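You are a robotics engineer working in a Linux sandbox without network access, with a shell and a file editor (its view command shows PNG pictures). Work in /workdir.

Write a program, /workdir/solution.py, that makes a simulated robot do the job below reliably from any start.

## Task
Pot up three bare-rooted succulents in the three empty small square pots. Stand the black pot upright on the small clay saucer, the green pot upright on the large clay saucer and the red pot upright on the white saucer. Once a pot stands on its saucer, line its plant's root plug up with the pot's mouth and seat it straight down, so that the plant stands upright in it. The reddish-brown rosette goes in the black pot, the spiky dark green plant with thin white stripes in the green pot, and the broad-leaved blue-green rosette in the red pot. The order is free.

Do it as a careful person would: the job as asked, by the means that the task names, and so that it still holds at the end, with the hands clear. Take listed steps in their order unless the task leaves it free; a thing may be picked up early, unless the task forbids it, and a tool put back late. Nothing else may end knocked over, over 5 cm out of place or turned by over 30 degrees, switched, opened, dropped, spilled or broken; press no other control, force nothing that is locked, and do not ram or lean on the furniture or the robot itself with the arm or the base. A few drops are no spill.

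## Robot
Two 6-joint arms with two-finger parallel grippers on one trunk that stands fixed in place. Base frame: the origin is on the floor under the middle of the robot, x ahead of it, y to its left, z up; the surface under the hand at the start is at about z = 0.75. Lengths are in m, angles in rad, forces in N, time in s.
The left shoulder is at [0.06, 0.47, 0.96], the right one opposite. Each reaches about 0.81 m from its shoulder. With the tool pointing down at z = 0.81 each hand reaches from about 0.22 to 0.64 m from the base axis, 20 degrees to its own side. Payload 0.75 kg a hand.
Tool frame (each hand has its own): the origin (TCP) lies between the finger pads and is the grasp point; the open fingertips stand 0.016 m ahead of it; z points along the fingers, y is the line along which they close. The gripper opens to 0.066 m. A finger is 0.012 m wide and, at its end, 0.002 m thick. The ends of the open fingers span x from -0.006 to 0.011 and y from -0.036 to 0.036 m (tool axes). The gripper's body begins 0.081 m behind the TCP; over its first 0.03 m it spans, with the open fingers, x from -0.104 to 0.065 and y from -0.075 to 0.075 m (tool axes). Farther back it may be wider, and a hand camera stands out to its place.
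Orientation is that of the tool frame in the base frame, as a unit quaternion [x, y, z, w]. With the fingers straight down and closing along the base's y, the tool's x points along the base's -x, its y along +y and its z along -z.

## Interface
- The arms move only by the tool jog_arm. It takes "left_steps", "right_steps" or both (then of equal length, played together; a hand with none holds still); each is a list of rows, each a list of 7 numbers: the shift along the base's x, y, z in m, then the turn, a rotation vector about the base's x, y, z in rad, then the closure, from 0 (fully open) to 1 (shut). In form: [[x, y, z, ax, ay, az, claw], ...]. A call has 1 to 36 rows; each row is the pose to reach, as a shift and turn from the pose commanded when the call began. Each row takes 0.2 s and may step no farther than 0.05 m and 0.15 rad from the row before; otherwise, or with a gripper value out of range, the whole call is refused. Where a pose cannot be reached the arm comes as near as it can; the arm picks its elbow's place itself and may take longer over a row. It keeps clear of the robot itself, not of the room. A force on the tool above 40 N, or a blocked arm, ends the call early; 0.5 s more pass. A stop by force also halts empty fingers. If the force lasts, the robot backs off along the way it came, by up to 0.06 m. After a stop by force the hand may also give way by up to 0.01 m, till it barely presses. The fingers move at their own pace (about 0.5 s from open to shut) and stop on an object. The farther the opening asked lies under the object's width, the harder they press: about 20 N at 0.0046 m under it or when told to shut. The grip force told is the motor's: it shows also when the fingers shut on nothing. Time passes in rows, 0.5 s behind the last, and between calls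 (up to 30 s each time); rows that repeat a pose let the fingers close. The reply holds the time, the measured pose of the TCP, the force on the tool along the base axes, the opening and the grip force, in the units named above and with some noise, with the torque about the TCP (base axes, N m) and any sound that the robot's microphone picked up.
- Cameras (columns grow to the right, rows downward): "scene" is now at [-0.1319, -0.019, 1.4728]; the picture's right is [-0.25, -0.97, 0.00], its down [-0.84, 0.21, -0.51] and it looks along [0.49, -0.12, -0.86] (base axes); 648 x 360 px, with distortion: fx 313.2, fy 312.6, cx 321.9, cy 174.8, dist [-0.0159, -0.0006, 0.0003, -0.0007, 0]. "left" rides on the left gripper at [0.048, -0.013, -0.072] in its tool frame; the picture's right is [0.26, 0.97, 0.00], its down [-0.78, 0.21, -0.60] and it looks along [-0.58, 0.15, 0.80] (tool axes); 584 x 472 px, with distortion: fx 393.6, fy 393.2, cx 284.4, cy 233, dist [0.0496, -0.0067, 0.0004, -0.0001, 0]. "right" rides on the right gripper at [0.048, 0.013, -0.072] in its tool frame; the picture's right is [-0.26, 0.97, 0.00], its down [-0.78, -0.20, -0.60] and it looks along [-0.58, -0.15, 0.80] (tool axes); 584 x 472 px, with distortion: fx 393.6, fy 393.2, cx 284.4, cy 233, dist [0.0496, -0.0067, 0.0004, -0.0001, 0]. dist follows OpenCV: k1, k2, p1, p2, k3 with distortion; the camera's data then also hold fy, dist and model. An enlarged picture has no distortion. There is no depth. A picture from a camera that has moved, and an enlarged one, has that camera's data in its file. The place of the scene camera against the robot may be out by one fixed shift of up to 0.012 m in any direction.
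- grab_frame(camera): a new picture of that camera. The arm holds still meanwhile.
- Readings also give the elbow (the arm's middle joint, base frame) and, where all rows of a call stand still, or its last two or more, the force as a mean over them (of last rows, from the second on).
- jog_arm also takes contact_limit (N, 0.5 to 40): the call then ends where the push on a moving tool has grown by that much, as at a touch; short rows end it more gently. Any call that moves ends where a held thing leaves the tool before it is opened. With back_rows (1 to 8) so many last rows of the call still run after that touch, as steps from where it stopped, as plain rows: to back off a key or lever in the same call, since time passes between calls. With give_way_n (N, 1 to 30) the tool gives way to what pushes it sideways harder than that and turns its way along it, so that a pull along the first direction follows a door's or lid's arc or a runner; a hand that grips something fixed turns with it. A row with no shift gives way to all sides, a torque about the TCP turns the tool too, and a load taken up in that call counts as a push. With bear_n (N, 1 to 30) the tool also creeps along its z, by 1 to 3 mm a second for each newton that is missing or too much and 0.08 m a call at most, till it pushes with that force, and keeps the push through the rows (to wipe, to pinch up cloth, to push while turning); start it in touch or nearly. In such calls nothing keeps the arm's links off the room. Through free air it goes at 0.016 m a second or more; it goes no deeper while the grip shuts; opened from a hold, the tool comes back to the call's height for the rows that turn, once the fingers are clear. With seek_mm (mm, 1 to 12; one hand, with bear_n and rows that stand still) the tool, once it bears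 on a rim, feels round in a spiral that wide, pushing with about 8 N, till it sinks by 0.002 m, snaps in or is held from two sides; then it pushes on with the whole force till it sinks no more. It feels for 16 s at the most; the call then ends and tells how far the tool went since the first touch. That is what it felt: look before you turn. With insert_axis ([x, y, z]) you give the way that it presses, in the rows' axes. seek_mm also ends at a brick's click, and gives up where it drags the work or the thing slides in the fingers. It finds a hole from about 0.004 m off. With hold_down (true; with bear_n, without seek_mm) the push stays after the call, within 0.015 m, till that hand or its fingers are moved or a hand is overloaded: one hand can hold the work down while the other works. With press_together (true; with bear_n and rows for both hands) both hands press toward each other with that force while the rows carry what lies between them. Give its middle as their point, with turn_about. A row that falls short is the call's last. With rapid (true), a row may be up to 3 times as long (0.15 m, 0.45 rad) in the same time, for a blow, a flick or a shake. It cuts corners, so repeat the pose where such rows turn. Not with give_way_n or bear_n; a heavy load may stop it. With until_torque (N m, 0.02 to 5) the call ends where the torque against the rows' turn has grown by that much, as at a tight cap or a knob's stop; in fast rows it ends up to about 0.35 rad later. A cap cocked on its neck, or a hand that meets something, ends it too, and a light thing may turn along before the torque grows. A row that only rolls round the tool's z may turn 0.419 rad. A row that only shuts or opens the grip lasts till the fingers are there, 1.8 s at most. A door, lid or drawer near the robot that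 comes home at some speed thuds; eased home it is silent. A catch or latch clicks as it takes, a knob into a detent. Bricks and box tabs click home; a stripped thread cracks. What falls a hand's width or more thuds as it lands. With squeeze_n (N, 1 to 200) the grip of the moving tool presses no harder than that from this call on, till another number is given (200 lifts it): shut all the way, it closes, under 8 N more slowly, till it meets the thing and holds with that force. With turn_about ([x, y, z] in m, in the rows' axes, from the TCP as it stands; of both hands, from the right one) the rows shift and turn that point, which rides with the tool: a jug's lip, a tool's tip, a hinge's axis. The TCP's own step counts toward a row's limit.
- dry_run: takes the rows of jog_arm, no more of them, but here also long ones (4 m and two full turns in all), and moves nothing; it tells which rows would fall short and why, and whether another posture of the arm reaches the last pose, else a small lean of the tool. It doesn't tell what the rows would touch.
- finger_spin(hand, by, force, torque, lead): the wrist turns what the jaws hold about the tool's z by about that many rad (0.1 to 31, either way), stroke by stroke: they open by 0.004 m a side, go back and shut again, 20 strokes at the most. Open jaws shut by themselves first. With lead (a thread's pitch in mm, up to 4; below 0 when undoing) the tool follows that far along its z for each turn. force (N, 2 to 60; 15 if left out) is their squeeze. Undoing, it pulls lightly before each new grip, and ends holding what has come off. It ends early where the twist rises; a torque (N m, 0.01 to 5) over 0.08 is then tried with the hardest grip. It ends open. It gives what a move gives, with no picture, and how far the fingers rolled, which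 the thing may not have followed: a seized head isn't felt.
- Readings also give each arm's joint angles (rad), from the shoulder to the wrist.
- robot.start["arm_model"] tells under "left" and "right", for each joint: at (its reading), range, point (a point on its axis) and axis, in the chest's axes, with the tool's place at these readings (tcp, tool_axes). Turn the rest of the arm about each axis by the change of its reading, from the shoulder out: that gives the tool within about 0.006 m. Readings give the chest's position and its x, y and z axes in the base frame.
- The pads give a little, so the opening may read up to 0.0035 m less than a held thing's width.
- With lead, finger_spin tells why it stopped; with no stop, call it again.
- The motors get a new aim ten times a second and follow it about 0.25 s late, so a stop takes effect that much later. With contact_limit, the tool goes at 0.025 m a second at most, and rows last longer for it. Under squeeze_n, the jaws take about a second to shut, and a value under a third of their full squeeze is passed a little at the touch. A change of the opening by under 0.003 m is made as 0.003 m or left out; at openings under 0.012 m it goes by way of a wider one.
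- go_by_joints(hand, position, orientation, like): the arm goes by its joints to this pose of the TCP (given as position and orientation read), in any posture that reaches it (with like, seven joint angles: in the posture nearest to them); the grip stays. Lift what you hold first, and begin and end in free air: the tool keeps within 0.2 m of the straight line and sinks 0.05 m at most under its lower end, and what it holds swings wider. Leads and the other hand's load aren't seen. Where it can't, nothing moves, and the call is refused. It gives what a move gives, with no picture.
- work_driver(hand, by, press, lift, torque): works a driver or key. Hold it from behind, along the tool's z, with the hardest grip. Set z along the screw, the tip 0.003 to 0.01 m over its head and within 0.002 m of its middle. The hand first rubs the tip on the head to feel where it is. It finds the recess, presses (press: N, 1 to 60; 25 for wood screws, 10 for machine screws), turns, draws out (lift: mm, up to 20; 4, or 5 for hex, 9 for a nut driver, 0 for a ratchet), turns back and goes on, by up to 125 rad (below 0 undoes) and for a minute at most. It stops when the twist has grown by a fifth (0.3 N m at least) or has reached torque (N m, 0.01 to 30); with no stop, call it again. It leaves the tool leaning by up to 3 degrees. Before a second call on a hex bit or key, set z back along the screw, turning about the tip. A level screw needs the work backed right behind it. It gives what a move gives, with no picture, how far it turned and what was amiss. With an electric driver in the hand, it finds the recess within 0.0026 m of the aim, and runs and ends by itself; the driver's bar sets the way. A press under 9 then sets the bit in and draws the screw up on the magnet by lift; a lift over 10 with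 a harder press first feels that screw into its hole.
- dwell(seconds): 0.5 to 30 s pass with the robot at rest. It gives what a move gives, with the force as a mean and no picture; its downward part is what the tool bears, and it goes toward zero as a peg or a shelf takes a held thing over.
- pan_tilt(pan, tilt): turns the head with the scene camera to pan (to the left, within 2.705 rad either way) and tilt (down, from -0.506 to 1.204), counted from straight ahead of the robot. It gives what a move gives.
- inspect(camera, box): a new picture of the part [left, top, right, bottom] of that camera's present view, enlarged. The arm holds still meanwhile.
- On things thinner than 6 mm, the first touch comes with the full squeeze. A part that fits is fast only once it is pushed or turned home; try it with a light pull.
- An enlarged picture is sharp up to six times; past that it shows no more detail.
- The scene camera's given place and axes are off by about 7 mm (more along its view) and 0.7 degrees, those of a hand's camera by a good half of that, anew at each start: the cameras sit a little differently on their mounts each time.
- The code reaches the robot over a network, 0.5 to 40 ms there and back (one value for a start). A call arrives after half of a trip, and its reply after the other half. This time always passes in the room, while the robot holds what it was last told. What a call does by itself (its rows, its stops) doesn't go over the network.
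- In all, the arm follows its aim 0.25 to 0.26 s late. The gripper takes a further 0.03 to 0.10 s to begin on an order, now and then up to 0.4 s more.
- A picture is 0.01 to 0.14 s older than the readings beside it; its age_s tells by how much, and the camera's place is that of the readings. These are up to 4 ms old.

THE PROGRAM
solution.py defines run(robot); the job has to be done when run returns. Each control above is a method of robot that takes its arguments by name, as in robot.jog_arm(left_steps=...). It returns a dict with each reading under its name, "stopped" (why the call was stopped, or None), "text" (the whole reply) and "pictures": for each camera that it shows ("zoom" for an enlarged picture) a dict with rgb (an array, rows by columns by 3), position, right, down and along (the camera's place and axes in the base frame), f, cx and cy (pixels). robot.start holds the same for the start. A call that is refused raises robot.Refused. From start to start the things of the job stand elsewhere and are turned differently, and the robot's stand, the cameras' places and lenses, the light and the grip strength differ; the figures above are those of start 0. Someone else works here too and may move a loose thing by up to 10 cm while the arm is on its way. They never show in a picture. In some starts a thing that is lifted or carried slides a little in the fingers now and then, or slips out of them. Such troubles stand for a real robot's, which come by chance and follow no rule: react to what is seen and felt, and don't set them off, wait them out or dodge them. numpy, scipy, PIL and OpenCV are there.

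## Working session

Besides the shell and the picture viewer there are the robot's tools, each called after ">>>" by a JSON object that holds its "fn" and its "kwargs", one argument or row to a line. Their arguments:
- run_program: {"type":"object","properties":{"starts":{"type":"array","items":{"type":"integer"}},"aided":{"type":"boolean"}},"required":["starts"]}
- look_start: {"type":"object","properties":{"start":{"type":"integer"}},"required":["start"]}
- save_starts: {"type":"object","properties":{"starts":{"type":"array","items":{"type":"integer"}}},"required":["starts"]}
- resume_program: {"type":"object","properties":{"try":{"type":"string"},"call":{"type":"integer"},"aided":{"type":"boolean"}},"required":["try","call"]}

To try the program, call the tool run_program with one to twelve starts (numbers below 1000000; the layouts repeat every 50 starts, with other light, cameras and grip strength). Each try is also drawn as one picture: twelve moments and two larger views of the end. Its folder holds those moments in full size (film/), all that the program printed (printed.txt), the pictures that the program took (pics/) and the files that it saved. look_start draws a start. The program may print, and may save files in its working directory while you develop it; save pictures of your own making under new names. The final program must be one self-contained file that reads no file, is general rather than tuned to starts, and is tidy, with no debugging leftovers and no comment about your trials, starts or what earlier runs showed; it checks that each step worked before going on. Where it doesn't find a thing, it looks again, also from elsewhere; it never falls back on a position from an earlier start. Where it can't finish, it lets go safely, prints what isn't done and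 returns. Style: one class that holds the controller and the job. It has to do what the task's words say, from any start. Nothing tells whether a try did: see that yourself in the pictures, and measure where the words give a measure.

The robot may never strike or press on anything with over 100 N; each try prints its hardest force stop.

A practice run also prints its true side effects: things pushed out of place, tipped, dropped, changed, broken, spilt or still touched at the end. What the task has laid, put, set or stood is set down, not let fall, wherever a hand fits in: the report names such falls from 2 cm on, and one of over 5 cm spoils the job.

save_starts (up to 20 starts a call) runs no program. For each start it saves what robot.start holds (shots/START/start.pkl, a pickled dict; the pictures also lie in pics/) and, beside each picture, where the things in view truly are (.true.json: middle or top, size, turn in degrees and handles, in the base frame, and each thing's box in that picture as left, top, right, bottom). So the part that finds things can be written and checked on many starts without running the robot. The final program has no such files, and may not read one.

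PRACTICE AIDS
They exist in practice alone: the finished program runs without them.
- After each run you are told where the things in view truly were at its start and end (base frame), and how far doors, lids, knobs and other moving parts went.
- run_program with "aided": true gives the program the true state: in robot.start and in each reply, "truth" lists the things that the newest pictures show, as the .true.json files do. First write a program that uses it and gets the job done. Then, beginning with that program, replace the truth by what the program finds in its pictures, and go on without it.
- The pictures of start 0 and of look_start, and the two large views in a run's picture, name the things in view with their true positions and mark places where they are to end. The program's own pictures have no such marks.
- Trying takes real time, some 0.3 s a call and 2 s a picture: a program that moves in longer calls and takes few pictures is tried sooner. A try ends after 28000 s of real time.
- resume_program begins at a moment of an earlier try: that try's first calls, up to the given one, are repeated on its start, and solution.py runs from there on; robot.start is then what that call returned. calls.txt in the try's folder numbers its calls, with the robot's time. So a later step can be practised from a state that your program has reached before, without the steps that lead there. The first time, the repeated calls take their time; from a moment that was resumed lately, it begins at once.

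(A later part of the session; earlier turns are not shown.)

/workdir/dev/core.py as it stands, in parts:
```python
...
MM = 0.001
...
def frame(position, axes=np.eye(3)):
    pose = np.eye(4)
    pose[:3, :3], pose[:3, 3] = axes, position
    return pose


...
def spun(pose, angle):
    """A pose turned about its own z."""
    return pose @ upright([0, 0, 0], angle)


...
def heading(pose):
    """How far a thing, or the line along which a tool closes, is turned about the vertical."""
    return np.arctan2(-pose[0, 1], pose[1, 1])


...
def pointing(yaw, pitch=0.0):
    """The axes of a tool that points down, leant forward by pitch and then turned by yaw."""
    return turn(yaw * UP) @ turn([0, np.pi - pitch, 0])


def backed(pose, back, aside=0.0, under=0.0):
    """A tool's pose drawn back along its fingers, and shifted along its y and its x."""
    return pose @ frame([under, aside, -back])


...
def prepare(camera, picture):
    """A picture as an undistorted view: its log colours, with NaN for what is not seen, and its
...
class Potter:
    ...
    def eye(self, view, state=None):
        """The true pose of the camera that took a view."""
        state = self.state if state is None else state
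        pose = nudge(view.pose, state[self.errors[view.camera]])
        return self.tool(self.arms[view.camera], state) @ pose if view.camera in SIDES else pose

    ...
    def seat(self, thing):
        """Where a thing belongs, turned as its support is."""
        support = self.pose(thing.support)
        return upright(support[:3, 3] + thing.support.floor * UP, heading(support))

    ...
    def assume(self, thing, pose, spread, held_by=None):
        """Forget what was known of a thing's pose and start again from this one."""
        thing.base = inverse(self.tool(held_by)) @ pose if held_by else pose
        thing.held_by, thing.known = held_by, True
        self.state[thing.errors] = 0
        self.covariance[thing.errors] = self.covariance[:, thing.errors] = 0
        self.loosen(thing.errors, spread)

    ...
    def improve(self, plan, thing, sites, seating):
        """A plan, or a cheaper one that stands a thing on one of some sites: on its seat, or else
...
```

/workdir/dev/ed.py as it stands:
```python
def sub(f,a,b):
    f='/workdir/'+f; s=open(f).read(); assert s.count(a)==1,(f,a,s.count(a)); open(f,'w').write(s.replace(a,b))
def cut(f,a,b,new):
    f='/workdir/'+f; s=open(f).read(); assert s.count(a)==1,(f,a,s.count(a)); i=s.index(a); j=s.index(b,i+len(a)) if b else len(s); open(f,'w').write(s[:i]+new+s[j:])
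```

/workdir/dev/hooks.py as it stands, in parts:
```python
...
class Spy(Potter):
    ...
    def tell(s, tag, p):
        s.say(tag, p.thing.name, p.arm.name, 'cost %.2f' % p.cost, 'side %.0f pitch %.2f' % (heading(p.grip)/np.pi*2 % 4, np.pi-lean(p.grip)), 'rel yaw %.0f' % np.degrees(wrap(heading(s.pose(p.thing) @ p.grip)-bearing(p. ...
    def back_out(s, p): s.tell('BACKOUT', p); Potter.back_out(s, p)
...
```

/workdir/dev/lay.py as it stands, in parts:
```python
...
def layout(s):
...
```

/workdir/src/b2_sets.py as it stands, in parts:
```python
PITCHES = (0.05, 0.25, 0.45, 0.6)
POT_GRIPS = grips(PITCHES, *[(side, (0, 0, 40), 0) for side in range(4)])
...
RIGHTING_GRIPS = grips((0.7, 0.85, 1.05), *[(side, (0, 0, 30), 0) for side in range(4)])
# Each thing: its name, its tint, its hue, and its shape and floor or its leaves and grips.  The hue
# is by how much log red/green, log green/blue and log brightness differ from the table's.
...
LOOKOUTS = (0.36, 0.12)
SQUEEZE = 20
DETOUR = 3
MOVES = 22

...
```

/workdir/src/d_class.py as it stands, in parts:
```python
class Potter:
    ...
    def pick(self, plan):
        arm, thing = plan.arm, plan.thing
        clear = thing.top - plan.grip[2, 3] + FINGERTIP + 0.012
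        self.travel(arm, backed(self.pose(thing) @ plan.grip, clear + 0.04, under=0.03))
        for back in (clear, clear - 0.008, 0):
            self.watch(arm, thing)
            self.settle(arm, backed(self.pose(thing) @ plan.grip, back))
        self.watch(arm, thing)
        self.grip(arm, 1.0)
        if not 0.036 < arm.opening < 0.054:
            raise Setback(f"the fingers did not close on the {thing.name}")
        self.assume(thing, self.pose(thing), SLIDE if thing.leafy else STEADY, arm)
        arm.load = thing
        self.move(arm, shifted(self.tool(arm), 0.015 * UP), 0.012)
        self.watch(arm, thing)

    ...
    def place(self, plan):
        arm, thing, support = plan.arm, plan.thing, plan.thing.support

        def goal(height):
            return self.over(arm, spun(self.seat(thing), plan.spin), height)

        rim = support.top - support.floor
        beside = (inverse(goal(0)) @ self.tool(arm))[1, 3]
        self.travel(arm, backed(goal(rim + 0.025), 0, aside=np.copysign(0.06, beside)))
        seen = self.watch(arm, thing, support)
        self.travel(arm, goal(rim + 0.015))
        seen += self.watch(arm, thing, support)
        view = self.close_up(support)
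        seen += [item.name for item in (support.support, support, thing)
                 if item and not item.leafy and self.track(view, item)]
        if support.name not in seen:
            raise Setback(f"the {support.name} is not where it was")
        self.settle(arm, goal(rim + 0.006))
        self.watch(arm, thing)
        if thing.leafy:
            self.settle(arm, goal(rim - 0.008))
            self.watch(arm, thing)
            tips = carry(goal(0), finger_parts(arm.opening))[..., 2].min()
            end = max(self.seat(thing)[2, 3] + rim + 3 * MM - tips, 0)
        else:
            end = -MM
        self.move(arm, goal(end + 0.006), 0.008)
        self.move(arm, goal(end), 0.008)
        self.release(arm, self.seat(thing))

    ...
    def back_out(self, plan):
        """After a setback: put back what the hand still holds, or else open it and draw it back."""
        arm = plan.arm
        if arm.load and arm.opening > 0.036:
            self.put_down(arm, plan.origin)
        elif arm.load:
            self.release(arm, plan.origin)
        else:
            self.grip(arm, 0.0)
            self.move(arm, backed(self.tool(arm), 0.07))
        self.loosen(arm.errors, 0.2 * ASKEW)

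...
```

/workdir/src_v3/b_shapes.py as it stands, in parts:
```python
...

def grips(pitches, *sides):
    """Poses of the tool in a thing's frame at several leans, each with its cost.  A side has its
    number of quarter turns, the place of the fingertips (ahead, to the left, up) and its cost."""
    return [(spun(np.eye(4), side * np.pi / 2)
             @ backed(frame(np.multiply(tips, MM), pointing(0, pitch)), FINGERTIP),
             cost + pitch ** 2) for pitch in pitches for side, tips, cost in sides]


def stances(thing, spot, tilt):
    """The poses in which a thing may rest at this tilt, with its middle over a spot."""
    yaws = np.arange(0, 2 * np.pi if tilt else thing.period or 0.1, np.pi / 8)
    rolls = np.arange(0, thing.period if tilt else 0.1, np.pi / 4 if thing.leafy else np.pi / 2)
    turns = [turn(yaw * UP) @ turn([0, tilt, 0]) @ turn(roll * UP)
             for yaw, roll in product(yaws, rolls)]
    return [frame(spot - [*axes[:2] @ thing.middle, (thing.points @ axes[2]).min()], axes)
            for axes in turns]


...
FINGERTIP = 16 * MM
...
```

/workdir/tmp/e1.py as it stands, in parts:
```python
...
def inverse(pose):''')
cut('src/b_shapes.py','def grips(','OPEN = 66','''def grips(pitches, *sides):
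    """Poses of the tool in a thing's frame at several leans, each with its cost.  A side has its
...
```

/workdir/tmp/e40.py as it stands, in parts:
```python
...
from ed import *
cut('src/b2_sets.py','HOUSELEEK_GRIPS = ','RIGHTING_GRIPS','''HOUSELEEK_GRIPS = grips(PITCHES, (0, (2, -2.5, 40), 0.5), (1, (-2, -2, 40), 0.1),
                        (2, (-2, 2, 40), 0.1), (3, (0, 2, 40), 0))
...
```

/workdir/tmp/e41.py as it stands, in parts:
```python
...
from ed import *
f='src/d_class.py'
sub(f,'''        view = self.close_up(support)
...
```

```bash
cd /workdir && cp -r src src_v4 && cat dev/ed.py dev/mk.py && python3 - <<'EOF'
import sys; sys.path.insert(0,'dev')
from ed import *
cut('src/b_shapes.py','def grips(','def stances(','''def grip_at(yaw, pitch, tips, cost=0.0):
    """A pose of the tool in a thing's frame, and its cost.  The tool is turned by yaw degrees and
    leant by pitch; the fingertips lie ahead of, to the left of and above the thing's foot."""
    pose = backed(frame(np.multiply(tips, MM), pointing(0, pitch)), FINGERTIP)
    return spun(np.eye(4), np.radians(yaw)) @ pose, cost + pitch ** 2


''')
cut('src/b2_sets.py','PITCHES = ','# Each thing: its name','''SQUARE = (0, 90, 180, 270)
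POT_GRIPS = [grip_at(yaw, pitch, (0, 0, 40)) for pitch in (0.05, 0.25, 0.45, 0.6) for yaw in SQUARE]
RIGHTING_GRIPS = [grip_at(yaw, pitch, (0, 0, 30)) for pitch in (0.7, 0.85, 1.05) for yaw in SQUARE]
# A plant is held above the height of its pot's rim, so that the plug can go down to the floor of
# the pot.  The open fingers have to pass between the leaves and then meet them squarely.
HOUSELEEK_GRIPS = [grip_at(*row) for row in (
    (0, 0.05, (0, -3.3, 56)), (180, 0.05, (0, 2.6, 56)), (130, 0.05, (0, -1, 56)),
    (310, 0.05, (0, 0.5, 56)), (5, 0.25, (8, -2.7, 56)), (177, 0.25, (-5, 3, 56)),
    (90, 0.25, (-9, -2.1, 56)), (230, 0.25, (9, 0.8, 56)), (310, 0.25, (2, -0.5, 56), 0.1),
    (135, 0.45, (-9, 2.5, 56), 0.6), (175, 0.45, (-4, 2, 56), 0.6), (300, 0.45, (4, -1, 56), 0.6))]
HAWORTHIA_GRIPS = [grip_at(*row) for row in (
    (225, 0.25, (-9, 1.2, 58), 0.2), (230, 0.45, (-7, 2, 65)), (230, 0.6, (-3, 2.3, 68)),
    (230, 0.75, (3, 2, 68)), (38, 0.45, (-9, -3.3, 66), 0.3), (38, 0.6, (-9, -4, 66), 0.2),
    (90, 0.6, (-9, 2, 66), 0.3), (176, 0.45, (-9, 8.3, 68), 0.3))]
ECHEVERIA_GRIPS = [grip_at(*row) for row in (
    (135, 0.05, (6, -4, 56)), (310, 0.05, (-3, 4.4, 56)), (135, 0.25, (8, -3, 56)),
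    (310, 0.25, (4, 4.4, 56)), (15, 0.25, (6, -2, 56), 1), (197, 0.25, (2, 4.5, 56), 1),
    (135, 0.45, (9, -3, 56), 0.6), (310, 0.45, (6, 4, 56), 0.6))]
''')
EOF
python3 dev/mk.py dev/x4.py && cat > tmp/t41.py <<'EOF'
import sys,collections; sys.path[:0]=['dev']
from lay import *
from multiprocessing import Pool
def one(s):
    out=[]
    for k in (7,6,8):
      p=layout(s)
      if not p: return '%d incomplete'%s
      p.overview=prepare('scene',p.robot.start['pictures']['scene'])
      for pot in p.things[3:6]: p.assume(pot,spun(p.seat(pot),s*.7),np.zeros(6))
      t=p.things[k]; home=p.pose(t); r=''
      for yaw in np.arange(0,6.28,.5236):
        p.assume(t,spun(home,yaw),np.zeros(6)); pl=p.improve(SimpleNamespace(cost=np.inf),t,[(p.seat(t),0)],True)
        r+='X' if pl.cost>9 else '%d'%pl.cost
      out.append(r)
    return '%2d '%s+' '.join(out)
if __name__=='__main__':
    R=Pool(2).map(one,range(30))
    for a,b in zip(R[::2],R[1::2]): print(a,'  ',b)
EOF
export OMP_NUM_THREADS=1; time python3 tmp/t41.py
```

```text
def sub(f,a,b):
    f='/workdir/'+f; s=open(f).read(); assert s.count(a)==1,(f,a,s.count(a)); open(f,'w').write(s.replace(a,b))
def cut(f,a,b,new):
    f='/workdir/'+f; s=open(f).read(); assert s.count(a)==1,(f,a,s.count(a)); i=s.index(a); j=s.index(b,i+len(a)) if b else len(s); open(f,'w').write(s[:i]+new+s[j:])
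import sys,glob
src=''.join(open(f).read() for f in sorted(glob.glob('/workdir/src/*.py'),key=lambda f:f.replace('b2','bz').replace('b1','by')))
open('/workdir/dev/core.py','w').write(src+open('/workdir/dev/hooks.py').read())
if len(sys.argv)>1: open('/workdir/solution.py','w').write(src if sys.argv[1]=='final' else src+open('/workdir/dev/hooks.py').read()+open(sys.argv[1]).read())
import symtable,builtins,ast
text=open('/workdir/solution.py').read(); top=symtable.symtable(text,'s','exec'); have={s.get_name() for s in top.get_symbols() if s.is_assigned() or s.is_imported() or s.is_namespace()}|set(dir(builtins))
def walk(t):
    for s in t.get_symbols():
        if s.is_global() and s.is_referenced() and s.get_name() not in have: print('UNDEFINED',s.get_name(),t.get_name())
    for c in t.get_children(): walk(c)
walk(top)
tree=ast.parse(src); cls=[n for n in tree.body if isinstance(n,ast.ClassDef) and n.name=='Potter'][0]
attrs={n.name for n in cls.body if isinstance(n,ast.FunctionDef)}|{n.attr for n in ast.walk(cls) if isinstance(n,ast.Attribute) and isinstance(n.ctx,ast.Store)}
for n in ast.walk(cls):
    if isinstance(n,ast.Attribute) and isinstance(n.value,ast.Name) and n.value.id=='self' and n.attr not in attrs: print('NO ATTRIBUTE',n.attr,n.lineno)
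 0 000010000000 000000000000 000000000000     1 0010111X0000 000000000000 000000000000
 2 000000000000 000000000000 000000000000     3 000000000000 000000000000 000000000000
 4 000000000000 000000000000 000000000000     5 000000000000 000000000000 000000000000
 6 000000000000 000000000000 000000000000     7 000110000000 000000000000 000000000000
 8 113211211111 000000000000 000000000000     9 000000000000 000000000000 000000000000
10 000000100000 000000000000 000000000000    11 000000000000 000000000000 000000000000
12 001100111111 000000000000 000000000000    13 000100000110 000000000000 000000000000
14 000000000000 000000000000 000000000000    15 000000000000 000000000000 000000000000
16 001101100011 000000000000 000000000000    17 000000010000 000000000000 000000000000
18 incomplete    19 101111111011 000000000000 000000000000
20 110000100101 000000000000 000000000000    21 000100100000 000000000000 000000000000
22 110210000111 000000000000 000000000000    23 000000010000 000000000000 000000000000
24 000000000000 000000000000 000000000000    25 100000110110 000000000000 000000000000
26 111111111111 000000000000 000000000000    27 000000000000 000000000000 000000000000
28 000000000000 000000000000 000000000000    29 incomplete
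real	1m51.246s
user	3m26.053s
sys	0m1.446s
```

```bash
cd /workdir && python3 - <<'EOF'
import sys; sys.path.insert(0,'dev')
from ed import *
sub('src/d_class.py','if not 0.036 < arm.opening < 0.054:','if not NARROWEST < arm.opening < WIDEST:')
sub('src/d_class.py','arm.load and arm.opening > 0.036:','arm.load and arm.opening > NARROWEST:')
sub('src/b2_sets.py','SQUEEZE = 20\n','SQUEEZE = 20\nNARROWEST, WIDEST = 18 * MM, 56 * MM\n')
sub('src/d_class.py','rim + 3 * MM - tips, 0)','rim + 2 * MM - tips, 0)')
sub('dev/hooks.py',"'side %.0f pitch %.2f' % (heading(p.grip)/np.pi*2 % 4,","'side %.0f pitch %.2f' % (np.degrees(heading(p.grip)) % 360,")
EOF
python3 dev/mk.py dev/x4.py; cat tmp/t20.py
```

```text
"""what happens at each release: change of the support and thing by the opening and by the retreat"""
import sys,glob,pickle,re,numpy as np
N={'bP':'red houseleek nursery pot','gP':'zebra haworthia nursery pot','rP':'blue echeveria nursery pot','HOU':'red houseleek','HAW':'zebra haworthia','ECH':'blue echeveria'}
S={'black pot':'bP','green pot':'gP','red pot':'rP','reddish rosette':'HOU','spiky plant':'HAW','blue-green rosette':'ECH'}
SUP={'HOU':'bP','HAW':'gP','ECH':'rP'}
rows=[]
for run in sorted(glob.glob('/workdir/runs/'+sys.argv[1])):
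    st,calls=pickle.load(open(run+'/tap.pkl','rb')); L=open(run+'/log.txt').read().split('\n')
    def tr(n,k):
        t=[t for t in calls[n-1][2].get('truth',[]) if t['name']==N[k]]
        return np.r_[np.array(t[0]['centre'][:2])*1e3,t[0]['foot_top_z'][0]*1e3,t[0]['yaw'],t[0]['tilt']] if t else np.full(5,np.nan)
    for i,l in enumerate(L):
        m=re.match(r'(\d+) PLACED (.*?) (left|right) cost \S+ side (\d) pitch (\S+)',l)
        if not m: continue
        k=S[m[2]]; e=int(m[1]); a=[int(x.split()[0]) for x in L[:i] if ' RELEASE' in x][-1]
        o=SUP.get(k,k); f=lambda v:'%3.0f %3.0f %3.0f'%(v[0],v[1],v[3])
        g=[n for n in range(a+1,e+1) if calls[n-1][0]=='jog_arm']
        first=[int(x.split()[0]) for x in L[:i] if ' PLACE ' in x][-1]
        p0=[tr(n,o) for n in range(first,a+1) if np.isfinite(tr(n,o)[0])]
        rows.append((k,'%s %s s%s p%s w%.0f drop %2.0f tilt %2.0f | insert %s | '%(run[-2:],k,m[4],m[5],calls[a-1][2][m[3]+'_gripper_width']*1e3,tr(a,k)[2]-tr(e,k)[2],tr(a,k)[4],f(tr(a,o)-p0[0]) if k in SUP else '-')+' | '.join(f(tr(n,o)-tr(q,o)) for q,n in zip([a]+g,g))+' end tilt %.0f'%tr(e,k)[4]+' '+[x for x in L[:i] if ' RELEASE' in x][-1].split('}')[-1].replace('None','')[-24:]))
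for k in (sys.argv[2:] or N):
    for kk,r in rows:
        if kk==k: print(r)
```

>>> {"fn": "run_program", "kwargs": {
  "starts": [108],
  "aided": true
}}

```text
start 108: the program ran to its end; ended at 427 s after 252 calls; force stops 0; side effects: none; picture: runs/038_start108/film.png
truly, at the start (base frame, m): red houseleek nursery pot middle [0.353, 0.151, 0.779], turned -101.0 degrees; pot saucer top [0.49, 0.248, 0.758], turned -87.0 degrees; zebra haworthia nursery pot middle [0.375, -0.089, 0.779], turned 133.0 degrees; clay saucer top [0.538, -0.012, 0.758], turned -16.0 degrees; blue echeveria nursery pot middle [0.379, -0.39, 0.779], turned -82.0 degrees; saucer top [0.561, -0.305, 0.754], turned -118.0 degrees; red houseleek middle [0.354, 0.306, 0.793], turned -145.0 degrees; pot spare top [0.353, 0.151, 0.753], turned -101.0 degrees; zebra haworthia middle [0.375, 0.05, 0.803], turned 30.0 degrees; pot spare top [0.375, -0.089, 0.753], turned 133.0 degrees; blue echeveria middle [0.353, -0.211, 0.797], turned -43.0 degrees; pot red top [0.379, -0.39, 0.753], turned -82.0 degrees; white saucer middle [0.561, -0.305, 0.761], turned -118.0 degrees; clay saucer middle [0.538, -0.012, 0.764], turned -16.0 degrees; plant saucer middle [0.49, 0.248, 0.76], turned -87.0 degrees; metal scoop middle [0.645, 0.25, 0.771], turned 82.0 degrees
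truly, at the end (base frame, m): red houseleek nursery pot middle [0.491, 0.248, 0.787], turned -24.0 degrees; pot saucer top [0.49, 0.248, 0.758], turned -87.0 degrees; zebra haworthia nursery pot middle [0.532, -0.015, 0.787], turned 40.0 degrees; blue echeveria nursery pot middle [0.559, -0.303, 0.783], turned -71.0 degrees; saucer top [0.561, -0.305, 0.754], turned -118.0 degrees; red houseleek middle [0.49, 0.251, 0.804], turned 156.0 degrees; pot spare top [0.491, 0.248, 0.761], turned -24.0 degrees; zebra haworthia middle [0.533, -0.017, 0.814], turned -50.0 degrees; pot spare top [0.532, -0.015, 0.761], turned 40.0 degrees; blue echeveria middle [0.556, -0.299, 0.804], turned -161.0 degrees; pot red top [0.56, -0.303, 0.757], turned -71.0 degrees; plant saucer middle [0.49, 0.248, 0.76], turned -87.0 degrees; white saucer middle [0.561, -0.305, 0.761], turned -118.0 degrees; watering jug middle [0.685, 0.535, 0.822], turned 110.0 degrees
truly, parts that move: plant mister trigger turns from 0 (shut) to 20 (open) degrees: -0 at the start, -0 to -0 on the way, -0 at the end
Setback: the black pot is not where it should be
```

>>> {"fn": "run_program", "kwargs": {
  "starts": [150,151,152,153,154,155,156,157,158,159,160,161],
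  "aided": true
}}

```text
start 150: the program ran to its end; ended at 461 s after 249 calls; force stops 0; side effects: none; picture: runs/039_start150/film.png
truly, at the start (base frame, m): red houseleek nursery pot middle [0.351, 0.126, 0.779], turned -12.0 degrees; pot saucer top [0.467, 0.118, 0.758], turned -85.0 degrees; zebra haworthia nursery pot middle [0.324, -0.072, 0.779], turned -172.0 degrees; clay saucer top [0.458, -0.107, 0.758], turned 88.0 degrees; blue echeveria nursery pot middle [0.322, -0.431, 0.779], turned -140.0 degrees; saucer top [0.482, -0.385, 0.754], turned 101.0 degrees; red houseleek middle [0.468, 0.272, 0.793], turned -145.0 degrees; pot spare top [0.351, 0.126, 0.753], turned -12.0 degrees; zebra haworthia middle [0.306, 0.045, 0.803], turned -12.0 degrees; pot spare top [0.324, -0.072, 0.753], turned -172.0 degrees; blue echeveria middle [0.309, -0.158, 0.797], turned -30.0 degrees; pot red top [0.322, -0.431, 0.753], turned -140.0 degrees; plant saucer middle [0.467, 0.118, 0.76], turned -85.0 degrees; clay saucer middle [0.458, -0.107, 0.764], turned 88.0 degrees; white saucer middle [0.482, -0.385, 0.761], turned 101.0 degrees
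truly, at the end (base frame, m): red houseleek nursery pot middle [0.458, 0.119, 0.787], turned 51.0 degrees; zebra haworthia nursery pot middle [0.458, -0.106, 0.787], turned 132.0 degrees; clay saucer top [0.458, -0.107, 0.758], turned 88.0 degrees; blue echeveria nursery pot middle [0.479, -0.386, 0.783], turned 102.0 degrees; saucer top [0.482, -0.385, 0.754], turned 101.0 degrees; red houseleek middle [0.457, 0.121, 0.804], turned 141.0 degrees; pot spare top [0.458, 0.119, 0.761], turned 51.0 degrees; zebra haworthia middle [0.461, -0.105, 0.814], turned 42.0 degrees; pot spare top [0.458, -0.106, 0.761], turned 132.0 degrees; blue echeveria middle [0.476, -0.389, 0.804], turned -78.0 degrees; pot red top [0.479, -0.386, 0.757], turned 102.0 degrees; white saucer middle [0.482, -0.385, 0.761], turned 101.0 degrees; watering jug middle [0.635, 0.535, 0.822], turned 110.0 degrees; metal scoop middle [0.595, 0.25, 0.771], turned 82.0 degrees; clay saucer middle [0.458, -0.107, 0.764], turned 88.0 degrees; plant saucer middle [0.467, 0.118, 0.76], turned -85.0 degrees
truly, parts that move: plant mister trigger turns from 0 (shut) to 20 (open) degrees: -0 at the start, -0 to -0 on the way, -0 at the end
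Not done: the spiky plant does not stand in the green pot

start 151: the program ran to its end; ended at 384 s after 245 calls; force stops 0; side effects: none; picture: runs/039_start151/film.png
truly, at the start (base frame, m): red houseleek nursery pot middle [0.435, 0.073, 0.779], turned 113.0 degrees; pot saucer top [0.491, 0.184, 0.758], turned -14.0 degrees; zebra haworthia nursery pot middle [0.347, -0.112, 0.779], turned -100.0 degrees; clay saucer top [0.51, -0.05, 0.758], turned -90.0 degrees; blue echeveria nursery pot middle [0.417, -0.448, 0.779], turned -150.0 degrees; saucer top [0.521, -0.243, 0.754], turned 94.0 degrees; red houseleek middle [0.5, 0.337, 0.793], turned 133.0 degrees; pot spare top [0.435, 0.073, 0.753], turned 113.0 degrees; zebra haworthia middle [0.352, 0.04, 0.803], turned -104.0 degrees; pot spare top [0.347, -0.112, 0.753], turned -100.0 degrees; blue echeveria middle [0.354, -0.256, 0.797], turned 18.0 degrees; pot red top [0.417, -0.448, 0.753], turned -150.0 degrees; clay saucer middle [0.51, -0.05, 0.764], turned -90.0 degrees; plant saucer middle [0.491, 0.184, 0.76], turned -14.0 degrees; metal scoop middle [0.645, 0.25, 0.771], turned 82.0 degrees; white saucer middle [0.521, -0.243, 0.761], turned 94.0 degrees
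truly, at the end (base frame, m): red houseleek nursery pot middle [0.489, 0.183, 0.787], turned 59.0 degrees; pot saucer top [0.491, 0.184, 0.758], turned -14.0 degrees; zebra haworthia nursery pot middle [0.509, -0.05, 0.787], turned -48.0 degrees; clay saucer top [0.51, -0.05, 0.758], turned -90.0 degrees; blue echeveria nursery pot middle [0.521, -0.244, 0.783], turned -65.0 degrees; saucer top [0.521, -0.243, 0.754], turned 94.0 degrees; red houseleek middle [0.489, 0.184, 0.804], turned 148.0 degrees; pot spare top [0.489, 0.183, 0.761], turned 59.0 degrees; zebra haworthia middle [0.506, -0.051, 0.814], turned -138.0 degrees; pot spare top [0.509, -0.05, 0.761], turned -48.0 degrees; blue echeveria middle [0.524, -0.24, 0.804], turned 114.0 degrees; pot red top [0.521, -0.244, 0.757], turned -65.0 degrees; white saucer middle [0.521, -0.243, 0.761], turned 94.0 degrees; plant saucer middle [0.491, 0.184, 0.76], turned -14.0 degrees; watering jug middle [0.685, 0.535, 0.822], turned 110.0 degrees
truly, parts that move: plant mister trigger turns from 0 (shut) to 20 (open) degrees: -0 at the start, -0 to -0 on the way, -0 at the end
Setback: the red pot is not where it should be

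start 152: the program ran to its end; ended at 394 s after 228 calls; force stops 0; side effects: none; picture: runs/039_start152/film.png
truly, at the start (base frame, m): red houseleek nursery pot middle [0.307, 0.126, 0.779], turned 152.0 degrees; pot saucer top [0.449, 0.098, 0.758], turned 60.0 degrees; zebra haworthia nursery pot middle [0.3, -0.112, 0.779], turned 56.0 degrees; clay saucer top [0.485, -0.087, 0.758], turned 29.0 degrees; blue echeveria nursery pot middle [0.333, -0.41, 0.779], turned 18.0 degrees; saucer top [0.519, -0.352, 0.754], turned -160.0 degrees; red houseleek middle [0.293, 0.235, 0.793], turned -174.0 degrees; pot spare top [0.307, 0.126, 0.753], turned 152.0 degrees; zebra haworthia middle [0.308, -0.011, 0.803], turned -70.0 degrees; pot spare top [0.3, -0.112, 0.753], turned 56.0 degrees; blue echeveria middle [0.305, -0.272, 0.797], turned -84.0 degrees; pot red top [0.333, -0.41, 0.753], turned 18.0 degrees; white saucer middle [0.519, -0.352, 0.761], turned -160.0 degrees; clay saucer middle [0.485, -0.087, 0.764], turned 29.0 degrees; plant saucer middle [0.449, 0.098, 0.76], turned 60.0 degrees; green echeveria middle [0.705, -0.231, 0.801], turned -89.0 degrees
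truly, at the end (base frame, m): red houseleek nursery pot middle [0.446, 0.093, 0.787], turned -136.0 degrees; zebra haworthia nursery pot middle [0.481, -0.089, 0.787], turned 40.0 degrees; blue echeveria nursery pot middle [0.52, -0.352, 0.783], turned 17.0 degrees; saucer top [0.519, -0.352, 0.754], turned -160.0 degrees; red houseleek middle [0.445, 0.095, 0.804], turned 134.0 degrees; pot spare top [0.446, 0.093, 0.761], turned -136.0 degrees; zebra haworthia middle [0.478, -0.09, 0.814], turned -140.0 degrees; pot spare top [0.481, -0.089, 0.761], turned 40.0 degrees; blue echeveria middle [0.516, -0.347, 0.804], turned -163.0 degrees; pot red top [0.52, -0.352, 0.757], turned 17.0 degrees; white saucer middle [0.519, -0.352, 0.761], turned -160.0 degrees; watering jug middle [0.635, 0.535, 0.822], turned 110.0 degrees; metal scoop middle [0.595, 0.25, 0.771], turned 82.0 degrees; plant saucer middle [0.449, 0.098, 0.76], turned 60.0 degrees

start 153: the program ran to its end; ended at 359 s after 208 calls; force stops 0; side effects: none; picture: runs/039_start153/film.png
truly, at the start (base frame, m): red houseleek nursery pot middle [0.344, 0.185, 0.779], turned 22.0 degrees; pot saucer top [0.445, 0.278, 0.758], turned 5.0 degrees; zebra haworthia nursery pot middle [0.394, -0.206, 0.779], turned 105.0 degrees; clay saucer top [0.474, -0.06, 0.758], turned 175.0 degrees; blue echeveria nursery pot middle [0.322, -0.401, 0.779], turned -15.0 degrees; saucer top [0.481, -0.386, 0.754], turned 96.0 degrees; red houseleek middle [0.312, 0.316, 0.793], turned 85.0 degrees; pot spare top [0.344, 0.185, 0.753], turned 22.0 degrees; zebra haworthia middle [0.305, 0.013, 0.803], turned -176.0 degrees; pot spare top [0.394, -0.206, 0.753], turned 105.0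 degrees; blue echeveria middle [0.304, -0.179, 0.797], turned -67.0 degrees; pot red top [0.322, -0.401, 0.753], turned -15.0 degrees; clay saucer middle [0.474, -0.06, 0.764], turned 175.0 degrees; plant saucer middle [0.445, 0.278, 0.76], turned 5.0 degrees; white saucer middle [0.481, -0.386, 0.761], turned 96.0 degrees
truly, at the end (base frame, m): red houseleek nursery pot middle [0.445, 0.278, 0.787], turned 65.0 degrees; pot saucer top [0.445, 0.278, 0.758], turned 5.0 degrees; zebra haworthia nursery pot middle [0.471, -0.061, 0.787], turned 43.0 degrees; blue echeveria nursery pot middle [0.477, -0.385, 0.783], turned -81.0 degrees; saucer top [0.481, -0.386, 0.754], turned 96.0 degrees; red houseleek middle [0.445, 0.28, 0.804], turned 154.0 degrees; pot spare top [0.445, 0.278, 0.761], turned 65.0 degrees; zebra haworthia middle [0.468, -0.059, 0.814], turned 133.0 degrees; pot spare top [0.471, -0.061, 0.761], turned 43.0 degrees; blue echeveria middle [0.473, -0.388, 0.804], turned -82.0 degrees; pot red top [0.477, -0.385, 0.757], turned -81.0 degrees; white saucer middle [0.481, -0.386, 0.761], turned 96.0 degrees; plant saucer middle [0.445, 0.278, 0.76], turned 5.0 degrees; watering jug middle [0.635, 0.535, 0.822], turned 110.0 degrees; metal scoop middle [0.595, 0.25, 0.771], turned 82.0 degrees

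start 154: the program ran to its end; ended at 383 s after 221 calls; force stops 0; side effects: none; picture: runs/039_start154/film.png
truly, at the start (base frame, m): red houseleek nursery pot middle [0.283, 0.076, 0.779], turned 20.0 degrees; pot saucer top [0.412, 0.138, 0.758], turned -85.0 degrees; zebra haworthia nursery pot middle [0.272, -0.105, 0.779], turned -81.0 degrees; clay saucer top [0.433, -0.07, 0.758], turned 115.0 degrees; blue echeveria nursery pot middle [0.353, -0.452, 0.779], turned -70.0 degrees; saucer top [0.395, -0.288, 0.754], turned -91.0 degrees; red houseleek middle [0.288, 0.31, 0.793], turned 73.0 degrees; pot spare top [0.283, 0.076, 0.753], turned 20.0 degrees; zebra haworthia middle [0.268, -0.019, 0.803], turned -94.0 degrees; blue echeveria middle [0.251, -0.207, 0.797], turned 175.0 degrees; pot red top [0.353, -0.452, 0.753], turned -70.0 degrees; clay saucer middle [0.433, -0.07, 0.764], turned 115.0 degrees; plant saucer middle [0.412, 0.138, 0.76], turned -85.0 degrees; white saucer middle [0.395, -0.288, 0.761], turned -91.0 degrees; metal scoop middle [0.545, 0.2, 0.771], turned 82.0 degrees; potting mix tub middle [0.625, -0.015, 0.785], turned -90.0 degrees
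truly, at the end (base frame, m): red houseleek nursery pot middle [0.412, 0.14, 0.787], turned 50.0 degrees; pot saucer top [0.412, 0.138, 0.758], turned -85.0 degrees; zebra haworthia nursery pot middle [0.429, -0.068, 0.787], turned -45.0 degrees; blue echeveria nursery pot middle [0.387, -0.289, 0.783], turned -59.0 degrees; saucer top [0.395, -0.288, 0.754], turned -91.0 degrees; red houseleek middle [0.411, 0.142, 0.804], turned 139.0 degrees; pot spare top [0.412, 0.14, 0.761], turned 50.0 degrees; zebra haworthia middle [0.427, -0.066, 0.814], turned 135.0 degrees; pot spare top [0.429, -0.068, 0.761], turned -45.0 degrees; blue echeveria middle [0.39, -0.284, 0.804], turned 121.0 degrees; pot red top [0.387, -0.289, 0.757], turned -59.0 degrees; white saucer middle [0.395, -0.288, 0.761], turned -91.0 degrees; watering jug middle [0.585, 0.485, 0.822], turned 110.0 degrees; plant saucer middle [0.412, 0.138, 0.76], turned -85.0 degrees; metal scoop middle [0.545, 0.2, 0.771], turned 82.0 degrees; green echeveria middle [0.655, -0.281, 0.801], turned -89.0 degrees
truly, parts that move: plant mister trigger turns from 0 (shut) to 20 (open) degrees: -0 at the start, -0 to -0 on the way, -0 at the end
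Setback: the green pot is not where it should be

start 155: the program ran to its end; ended at 373 s after 239 calls; force stops 0; side effects: none; picture: runs/039_start155/film.png
truly, at the start (base frame, m): red houseleek nursery pot middle [0.248, 0.324, 0.779], turned 62.0 degrees; pot saucer top [0.401, 0.34, 0.758], turned 113.0 degrees; zebra haworthia nursery pot middle [0.273, -0.031, 0.779], turned 88.0 degrees; clay saucer top [0.45, 0.05, 0.758], turned -12.0 degrees; blue echeveria nursery pot middle [0.342, -0.373, 0.779], turned -7.0 degrees; saucer top [0.444, -0.19, 0.754], turned -14.0 degrees; red houseleek middle [0.265, 0.421, 0.793], turned 163.0 degrees; pot spare top [0.248, 0.324, 0.753], turned 62.0 degrees; zebra haworthia middle [0.294, 0.106, 0.803], turned -62.0 degrees; pot spare top [0.273, -0.031, 0.753], turned 88.0 degrees; blue echeveria middle [0.272, -0.14, 0.797], turned 6.0 degrees; pot red top [0.342, -0.373, 0.753], turned -7.0 degrees; white saucer middle [0.444, -0.19, 0.761], turned -14.0 degrees; clay saucer middle [0.45, 0.05, 0.764], turned -12.0 degrees; green echeveria middle [0.655, -0.181, 0.801], turned -89.0 degrees; green echeveria nursery pot middle [0.659, -0.179, 0.779], turned -89.0 degrees
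truly, at the end (base frame, m): red houseleek nursery pot middle [0.398, 0.339, 0.787], turned -20.0 degrees; pot saucer top [0.401, 0.34, 0.758], turned 113.0 degrees; zebra haworthia nursery pot middle [0.447, 0.051, 0.787], turned 136.0 degrees; blue echeveria nursery pot middle [0.442, -0.189, 0.783], turned 38.0 degrees; saucer top [0.444, -0.19, 0.754], turned -14.0 degrees; red houseleek middle [0.397, 0.34, 0.804], turned 159.0 degrees; pot spare top [0.398, 0.339, 0.761], turned -20.0 degrees; zebra haworthia middle [0.449, 0.049, 0.814], turned -44.0 degrees; pot spare top [0.447, 0.051, 0.761], turned 136.0 degrees; blue echeveria middle [0.44, -0.194, 0.804], turned -51.0 degrees; pot red top [0.443, -0.189, 0.757], turned 38.0 degrees; plant saucer middle [0.401, 0.34, 0.76], turned 113.0 degrees; watering jug middle [0.585, 0.585, 0.822], turned 110.0 degrees; metal scoop middle [0.545, 0.3, 0.771], turned 82.0 degrees; white saucer middle [0.444, -0.19, 0.761], turned -14.0 degrees; plant mister trigger middle [0.715, 0.361, 0.93], turned to -0.0 degrees (shut 0.0, open 20.0)
truly, parts that move: plant mister trigger turns from 0 (shut) to 20 (open) degrees: -0 at the start, -0 to -0 on the way, -0 at the end

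start 156: the program ran to its end; ended at 392 s after 224 calls; force stops 0; side effects: none; picture: runs/039_start156/film.png
truly, at the start (base frame, m): red houseleek nursery pot middle [0.322, 0.17, 0.779], turned -58.0 degrees; pot saucer top [0.457, 0.111, 0.758], turned 116.0 degrees; zebra haworthia nursery pot middle [0.308, -0.106, 0.779], turned 11.0 degrees; clay saucer top [0.46, -0.05, 0.758], turned -90.0 degrees; blue echeveria nursery pot middle [0.299, -0.283, 0.779], turned -171.0 degrees; saucer top [0.51, -0.255, 0.754], turned -112.0 degrees; red houseleek middle [0.418, 0.266, 0.793], turned -57.0 degrees; pot spare top [0.322, 0.17, 0.753], turned -58.0 degrees; zebra haworthia middle [0.317, -0.007, 0.803], turned -139.0 degrees; pot spare top [0.308, -0.106, 0.753], turned 11.0 degrees; blue echeveria middle [0.318, -0.195, 0.797], turned 120.0 degrees; pot red top [0.299, -0.283, 0.753], turned -171.0 degrees; plant saucer middle [0.457, 0.111, 0.76], turned 116.0 degrees; clay saucer middle [0.46, -0.05, 0.764], turned -90.0 degrees; white saucer middle [0.51, -0.255, 0.761], turned -112.0 degrees
truly, at the end (base frame, m): red houseleek nursery pot middle [0.455, 0.111, 0.787], turned -41.0 degrees; pot saucer top [0.457, 0.111, 0.758], turned 116.0 degrees; zebra haworthia nursery pot middle [0.458, -0.05, 0.787], turned -48.0 degrees; blue echeveria nursery pot middle [0.509, -0.252, 0.783], turned 114.0 degrees; saucer top [0.51, -0.255, 0.754], turned -112.0 degrees; red houseleek middle [0.453, 0.11, 0.804], turned -131.0 degrees; pot spare top [0.455, 0.111, 0.761], turned -41.0 degrees; zebra haworthia middle [0.456, -0.048, 0.814], turned 132.0 degrees; pot spare top [0.458, -0.05, 0.761], turned -48.0 degrees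; blue echeveria middle [0.512, -0.247, 0.804], turned 114.0 degrees; pot red top [0.509, -0.252, 0.757], turned 114.0 degrees; white saucer middle [0.51, -0.255, 0.761], turned -112.0 degrees; watering jug middle [0.635, 0.535, 0.822], turned 110.0 degrees; metal scoop middle [0.595, 0.25, 0.771], turned 82.0 degrees

start 157: the program ran to its end; ended at 405 s after 236 calls; force stops 0; side effects: none; picture: runs/039_start157/film.png
truly, at the start (base frame, m): red houseleek nursery pot middle [0.368, 0.178, 0.779], turned -170.0 degrees; pot saucer top [0.475, 0.14, 0.758], turned -93.0 degrees; zebra haworthia nursery pot middle [0.308, -0.111, 0.779], turned -80.0 degrees; clay saucer top [0.498, -0.029, 0.758], turned 3.0 degrees; blue echeveria nursery pot middle [0.319, -0.363, 0.779], turned 152.0 degrees; saucer top [0.493, -0.366, 0.754], turned -96.0 degrees; red houseleek middle [0.346, 0.41, 0.793], turned 169.0 degrees; pot spare top [0.368, 0.178, 0.753], turned -170.0 degrees; zebra haworthia middle [0.342, 0.002, 0.803], turned 179.0 degrees; pot spare top [0.308, -0.111, 0.753], turned -80.0 degrees; blue echeveria middle [0.299, -0.213, 0.797], turned -100.0 degrees; pot red top [0.319, -0.363, 0.753], turned 152.0 degrees; plant saucer middle [0.475, 0.14, 0.76], turned -93.0 degrees; clay saucer middle [0.498, -0.029, 0.764], turned 3.0 degrees; white saucer middle [0.493, -0.366, 0.761], turned -96.0 degrees
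truly, at the end (base frame, m): red houseleek nursery pot middle [0.473, 0.143, 0.787], turned 142.0 degrees; pot saucer top [0.475, 0.14, 0.758], turned -93.0 degrees; zebra haworthia nursery pot middle [0.493, -0.034, 0.787], turned -132.0 degrees; clay saucer top [0.498, -0.029, 0.758], turned 3.0 degrees; blue echeveria nursery pot middle [0.492, -0.367, 0.783], turned 105.0 degrees; saucer top [0.493, -0.366, 0.754], turned -96.0 degrees; red houseleek middle [0.47, 0.142, 0.804], turned -128.0 degrees; pot spare top [0.473, 0.143, 0.761], turned 142.0 degrees; zebra haworthia middle [0.491, -0.036, 0.814], turned -132.0 degrees; pot spare top [0.493, -0.034, 0.761], turned -132.0 degrees; blue echeveria middle [0.488, -0.363, 0.804], turned -164.0 degrees; pot red top [0.492, -0.367, 0.757], turned 105.0 degrees; white saucer middle [0.493, -0.366, 0.761], turned -96.0 degrees; watering jug middle [0.635, 0.535, 0.822], turned 110.0 degrees; metal scoop middle [0.595, 0.25, 0.771], turned 82.0 degrees; plant saucer middle [0.475, 0.14, 0.76], turned -93.0 degrees

start 158: the program ran to its end; ended at 407 s after 245 calls; force stops 0; side effects: none; picture: runs/039_start158/film.png
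truly, at the start (base frame, m): red houseleek nursery pot middle [0.353, 0.151, 0.779], turned -101.0 degrees; pot saucer top [0.49, 0.248, 0.758], turned -87.0 degrees; zebra haworthia nursery pot middle [0.375, -0.089, 0.779], turned 133.0 degrees; clay saucer top [0.538, -0.012, 0.758], turned -16.0 degrees; blue echeveria nursery pot middle [0.379, -0.39, 0.779], turned -82.0 degrees; saucer top [0.561, -0.305, 0.754], turned -118.0 degrees; red houseleek middle [0.354, 0.306, 0.793], turned -145.0 degrees; pot spare top [0.353, 0.151, 0.753], turned -101.0 degrees; zebra haworthia middle [0.375, 0.05, 0.803], turned 30.0 degrees; pot spare top [0.375, -0.089, 0.753], turned 133.0 degrees; blue echeveria middle [0.353, -0.211, 0.797], turned -43.0 degrees; pot red top [0.379, -0.39, 0.753], turned -82.0 degrees; plant saucer middle [0.49, 0.248, 0.76], turned -87.0 degrees; clay saucer middle [0.538, -0.012, 0.764], turned -16.0 degrees; metal scoop middle [0.645, 0.25, 0.771], turned 82.0 degrees; potting mix tub middle [0.725, 0.035, 0.785], turned -90.0 degrees
truly, at the end (base frame, m): red houseleek nursery pot middle [0.488, 0.25, 0.787], turned -28.0 degrees; pot saucer top [0.49, 0.248, 0.758], turned -87.0 degrees; zebra haworthia nursery pot middle [0.53, -0.011, 0.787], turned 36.0 degrees; blue echeveria nursery pot middle [0.561, -0.305, 0.783], turned -74.0 degrees; saucer top [0.561, -0.305, 0.754], turned -118.0 degrees; red houseleek middle [0.487, 0.253, 0.804], turned 152.0 degrees; pot spare top [0.488, 0.25, 0.761], turned -28.0 degrees; zebra haworthia middle [0.531, -0.014, 0.814], turned -54.0 degrees; pot spare top [0.53, -0.011, 0.761], turned 36.0 degrees; blue echeveria middle [0.558, -0.309, 0.804], turned -74.0 degrees; pot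 red top [0.561, -0.305, 0.757], turned -74.0 degrees; plant saucer middle [0.49, 0.248, 0.76], turned -87.0 degrees; white saucer middle [0.561, -0.305, 0.761], turned -118.0 degrees; watering jug middle [0.685, 0.535, 0.822], turned 110.0 degrees

start 159: the program ran to its end; ended at 411 s after 242 calls; force stops 0; side effects: none; picture: runs/039_start159/film.png
truly, at the start (base frame, m): red houseleek nursery pot middle [0.342, 0.169, 0.779], turned -68.0 degrees; pot saucer top [0.451, 0.248, 0.758], turned 172.0 degrees; zebra haworthia nursery pot middle [0.323, -0.097, 0.779], turned 167.0 degrees; clay saucer top [0.486, -0.033, 0.758], turned -159.0 degrees; blue echeveria nursery pot middle [0.306, -0.37, 0.779], turned -58.0 degrees; saucer top [0.509, -0.337, 0.754], turned -150.0 degrees; red houseleek middle [0.313, 0.297, 0.793], turned -102.0 degrees; pot spare top [0.342, 0.169, 0.753], turned -68.0 degrees; zebra haworthia middle [0.31, -0.012, 0.803], turned -104.0 degrees; pot spare top [0.323, -0.097, 0.753], turned 167.0 degrees; blue echeveria middle [0.311, -0.226, 0.797], turned 74.0 degrees; pot red top [0.306, -0.37, 0.753], turned -58.0 degrees; clay saucer middle [0.486, -0.033, 0.764], turned -159.0 degrees; white saucer middle [0.509, -0.337, 0.761], turned -150.0 degrees; plant saucer middle [0.451, 0.248, 0.76], turned 172.0 degrees; metal scoop middle [0.595, 0.25, 0.771], turned 82.0 degrees
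truly, at the end (base frame, m): red houseleek nursery pot middle [0.449, 0.249, 0.787], turned 152.0 degrees; pot saucer top [0.451, 0.248, 0.758], turned 172.0 degrees; zebra haworthia nursery pot middle [0.484, -0.031, 0.787], turned 135.0 degrees; clay saucer top [0.486, -0.033, 0.758], turned -159.0 degrees; blue echeveria nursery pot middle [0.508, -0.337, 0.783], turned -164.0 degrees; saucer top [0.509, -0.337, 0.754], turned -150.0 degrees; red houseleek middle [0.449, 0.248, 0.804], turned -28.0 degrees; pot spare top [0.449, 0.249, 0.761], turned 152.0 degrees; zebra haworthia middle [0.483, -0.029, 0.814], turned 135.0 degrees; pot spare top [0.484, -0.031, 0.761], turned 135.0 degrees; blue echeveria middle [0.51, -0.333, 0.804], turned 106.0 degrees; pot red top [0.508, -0.337, 0.757], turned -164.0 degrees; white saucer middle [0.509, -0.337, 0.761], turned -150.0 degrees; plant saucer middle [0.451, 0.248, 0.76], turned 172.0 degrees; watering jug middle [0.635, 0.535, 0.822], turned 110.0 degrees; metal scoop middle [0.595, 0.25, 0.771], turned 82.0 degrees
Setback: the black pot is not where it should be

start 160: the program ran to its end; ended at 368 s after 228 calls; force stops 0; side effects: none; picture: runs/039_start160/film.png
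truly, at the start (base frame, m): red houseleek nursery pot middle [0.245, 0.165, 0.779], turned 96.0 degrees; pot saucer top [0.412, 0.201, 0.758], turned 121.0 degrees; zebra haworthia nursery pot middle [0.269, -0.111, 0.779], turned -50.0 degrees; clay saucer top [0.439, -0.043, 0.758], turned -92.0 degrees; blue echeveria nursery pot middle [0.373, -0.397, 0.779], turned 12.0 degrees; saucer top [0.41, -0.25, 0.754], turned -90.0 degrees; red houseleek middle [0.261, 0.293, 0.793], turned 152.0 degrees; zebra haworthia middle [0.25, 0.028, 0.803], turned -69.0 degrees; blue echeveria middle [0.26, -0.275, 0.797], turned 163.0 degrees; pot red top [0.373, -0.397, 0.753], turned 12.0 degrees; white saucer middle [0.41, -0.25, 0.761], turned -90.0 degrees; plant saucer middle [0.412, 0.201, 0.76], turned 121.0 degrees; clay saucer middle [0.439, -0.043, 0.764], turned -92.0 degrees; green echeveria middle [0.655, -0.231, 0.801], turned -89.0 degrees; metal scoop middle [0.545, 0.25, 0.771], turned 82.0 degrees; green echeveria nursery pot middle [0.659, -0.229, 0.779], turned -89.0 degrees
truly, at the end (base frame, m): red houseleek nursery pot middle [0.412, 0.201, 0.787], turned 144.0 degrees; pot saucer top [0.412, 0.201, 0.758], turned 121.0 degrees; zebra haworthia nursery pot middle [0.44, -0.042, 0.787], turned -134.0 degrees; clay saucer top [0.439, -0.043, 0.758], turned -92.0 degrees; blue echeveria nursery pot middle [0.407, -0.251, 0.783], turned 30.0 degrees; saucer top [0.41, -0.25, 0.754], turned -90.0 degrees; red houseleek middle [0.411, 0.204, 0.804], turned 144.0 degrees; pot spare top [0.412, 0.201, 0.761], turned 144.0 degrees; zebra haworthia middle [0.438, -0.045, 0.814], turned -134.0 degrees; pot spare top [0.44, -0.042, 0.761], turned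 -134.0 degrees; blue echeveria middle [0.41, -0.248, 0.804], turned 120.0 degrees; pot red top [0.407, -0.252, 0.757], turned 30.0 degrees; white saucer middle [0.41, -0.25, 0.761], turned -90.0 degrees; watering jug middle [0.585, 0.535, 0.822], turned 110.0 degrees; plant saucer middle [0.412, 0.201, 0.76], turned 121.0 degrees; metal scoop middle [0.545, 0.25, 0.771], turned 82.0 degrees
truly, parts that move: plant mister trigger turns from 0 (shut) to 20 (open) degrees: -0 at the start, -0 to -0 on the way, -0 at the end

start 161: the program ran to its end; ended at 357 s after 219 calls; force stops 0; side effects: none; picture: runs/039_start161/film.png
truly, at the start (base frame, m): red houseleek nursery pot middle [0.296, 0.077, 0.779], turned 46.0 degrees; pot saucer top [0.435, 0.138, 0.758], turned -96.0 degrees; zebra haworthia nursery pot middle [0.296, -0.154, 0.779], turned -179.0 degrees; clay saucer top [0.473, -0.061, 0.758], turned 154.0 degrees; blue echeveria nursery pot middle [0.318, -0.464, 0.779], turned 16.0 degrees; saucer top [0.503, -0.314, 0.754], turned -34.0 degrees; red houseleek middle [0.361, 0.289, 0.793], turned -36.0 degrees; zebra haworthia middle [0.309, -0.016, 0.803], turned 73.0 degrees; pot spare top [0.296, -0.154, 0.753], turned -179.0 degrees; blue echeveria middle [0.307, -0.247, 0.797], turned -10.0 degrees; pot red top [0.318, -0.464, 0.753], turned 16.0 degrees; plant saucer middle [0.435, 0.138, 0.76], turned -96.0 degrees; clay saucer middle [0.473, -0.061, 0.764], turned 154.0 degrees; white saucer middle [0.503, -0.314, 0.761], turned -34.0 degrees; metal scoop middle [0.595, 0.2, 0.771], turned 82.0 degrees; potting mix tub middle [0.675, -0.015, 0.785], turned -90.0 degrees
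truly, at the end (base frame, m): red houseleek nursery pot middle [0.435, 0.138, 0.787], turned 50.0 degrees; pot saucer top [0.435, 0.138, 0.758], turned -96.0 degrees; zebra haworthia nursery pot middle [0.471, -0.062, 0.787], turned -136.0 degrees; clay saucer top [0.473, -0.061, 0.758], turned 154.0 degrees; blue echeveria nursery pot middle [0.502, -0.314, 0.783], turned -72.0 degrees; saucer top [0.503, -0.314, 0.754], turned -34.0 degrees; red houseleek middle [0.436, 0.136, 0.804], turned -40.0 degrees; pot spare top [0.435, 0.138, 0.761], turned 50.0 degrees; zebra haworthia middle [0.473, -0.061, 0.814], turned 44.0 degrees; pot spare top [0.471, -0.062, 0.761], turned -136.0 degrees; blue echeveria middle [0.506, -0.31, 0.804], turned 108.0 degrees; pot red top [0.502, -0.314, 0.757], turned -72.0 degrees; white saucer middle [0.503, -0.314, 0.761], turned -34.0 degrees; watering jug middle [0.635, 0.485, 0.822], turned 110.0 degrees; plant saucer middle [0.435, 0.138, 0.76], turned -96.0 degrees; metal scoop middle [0.595, 0.2, 0.771], turned 82.0 degrees
```

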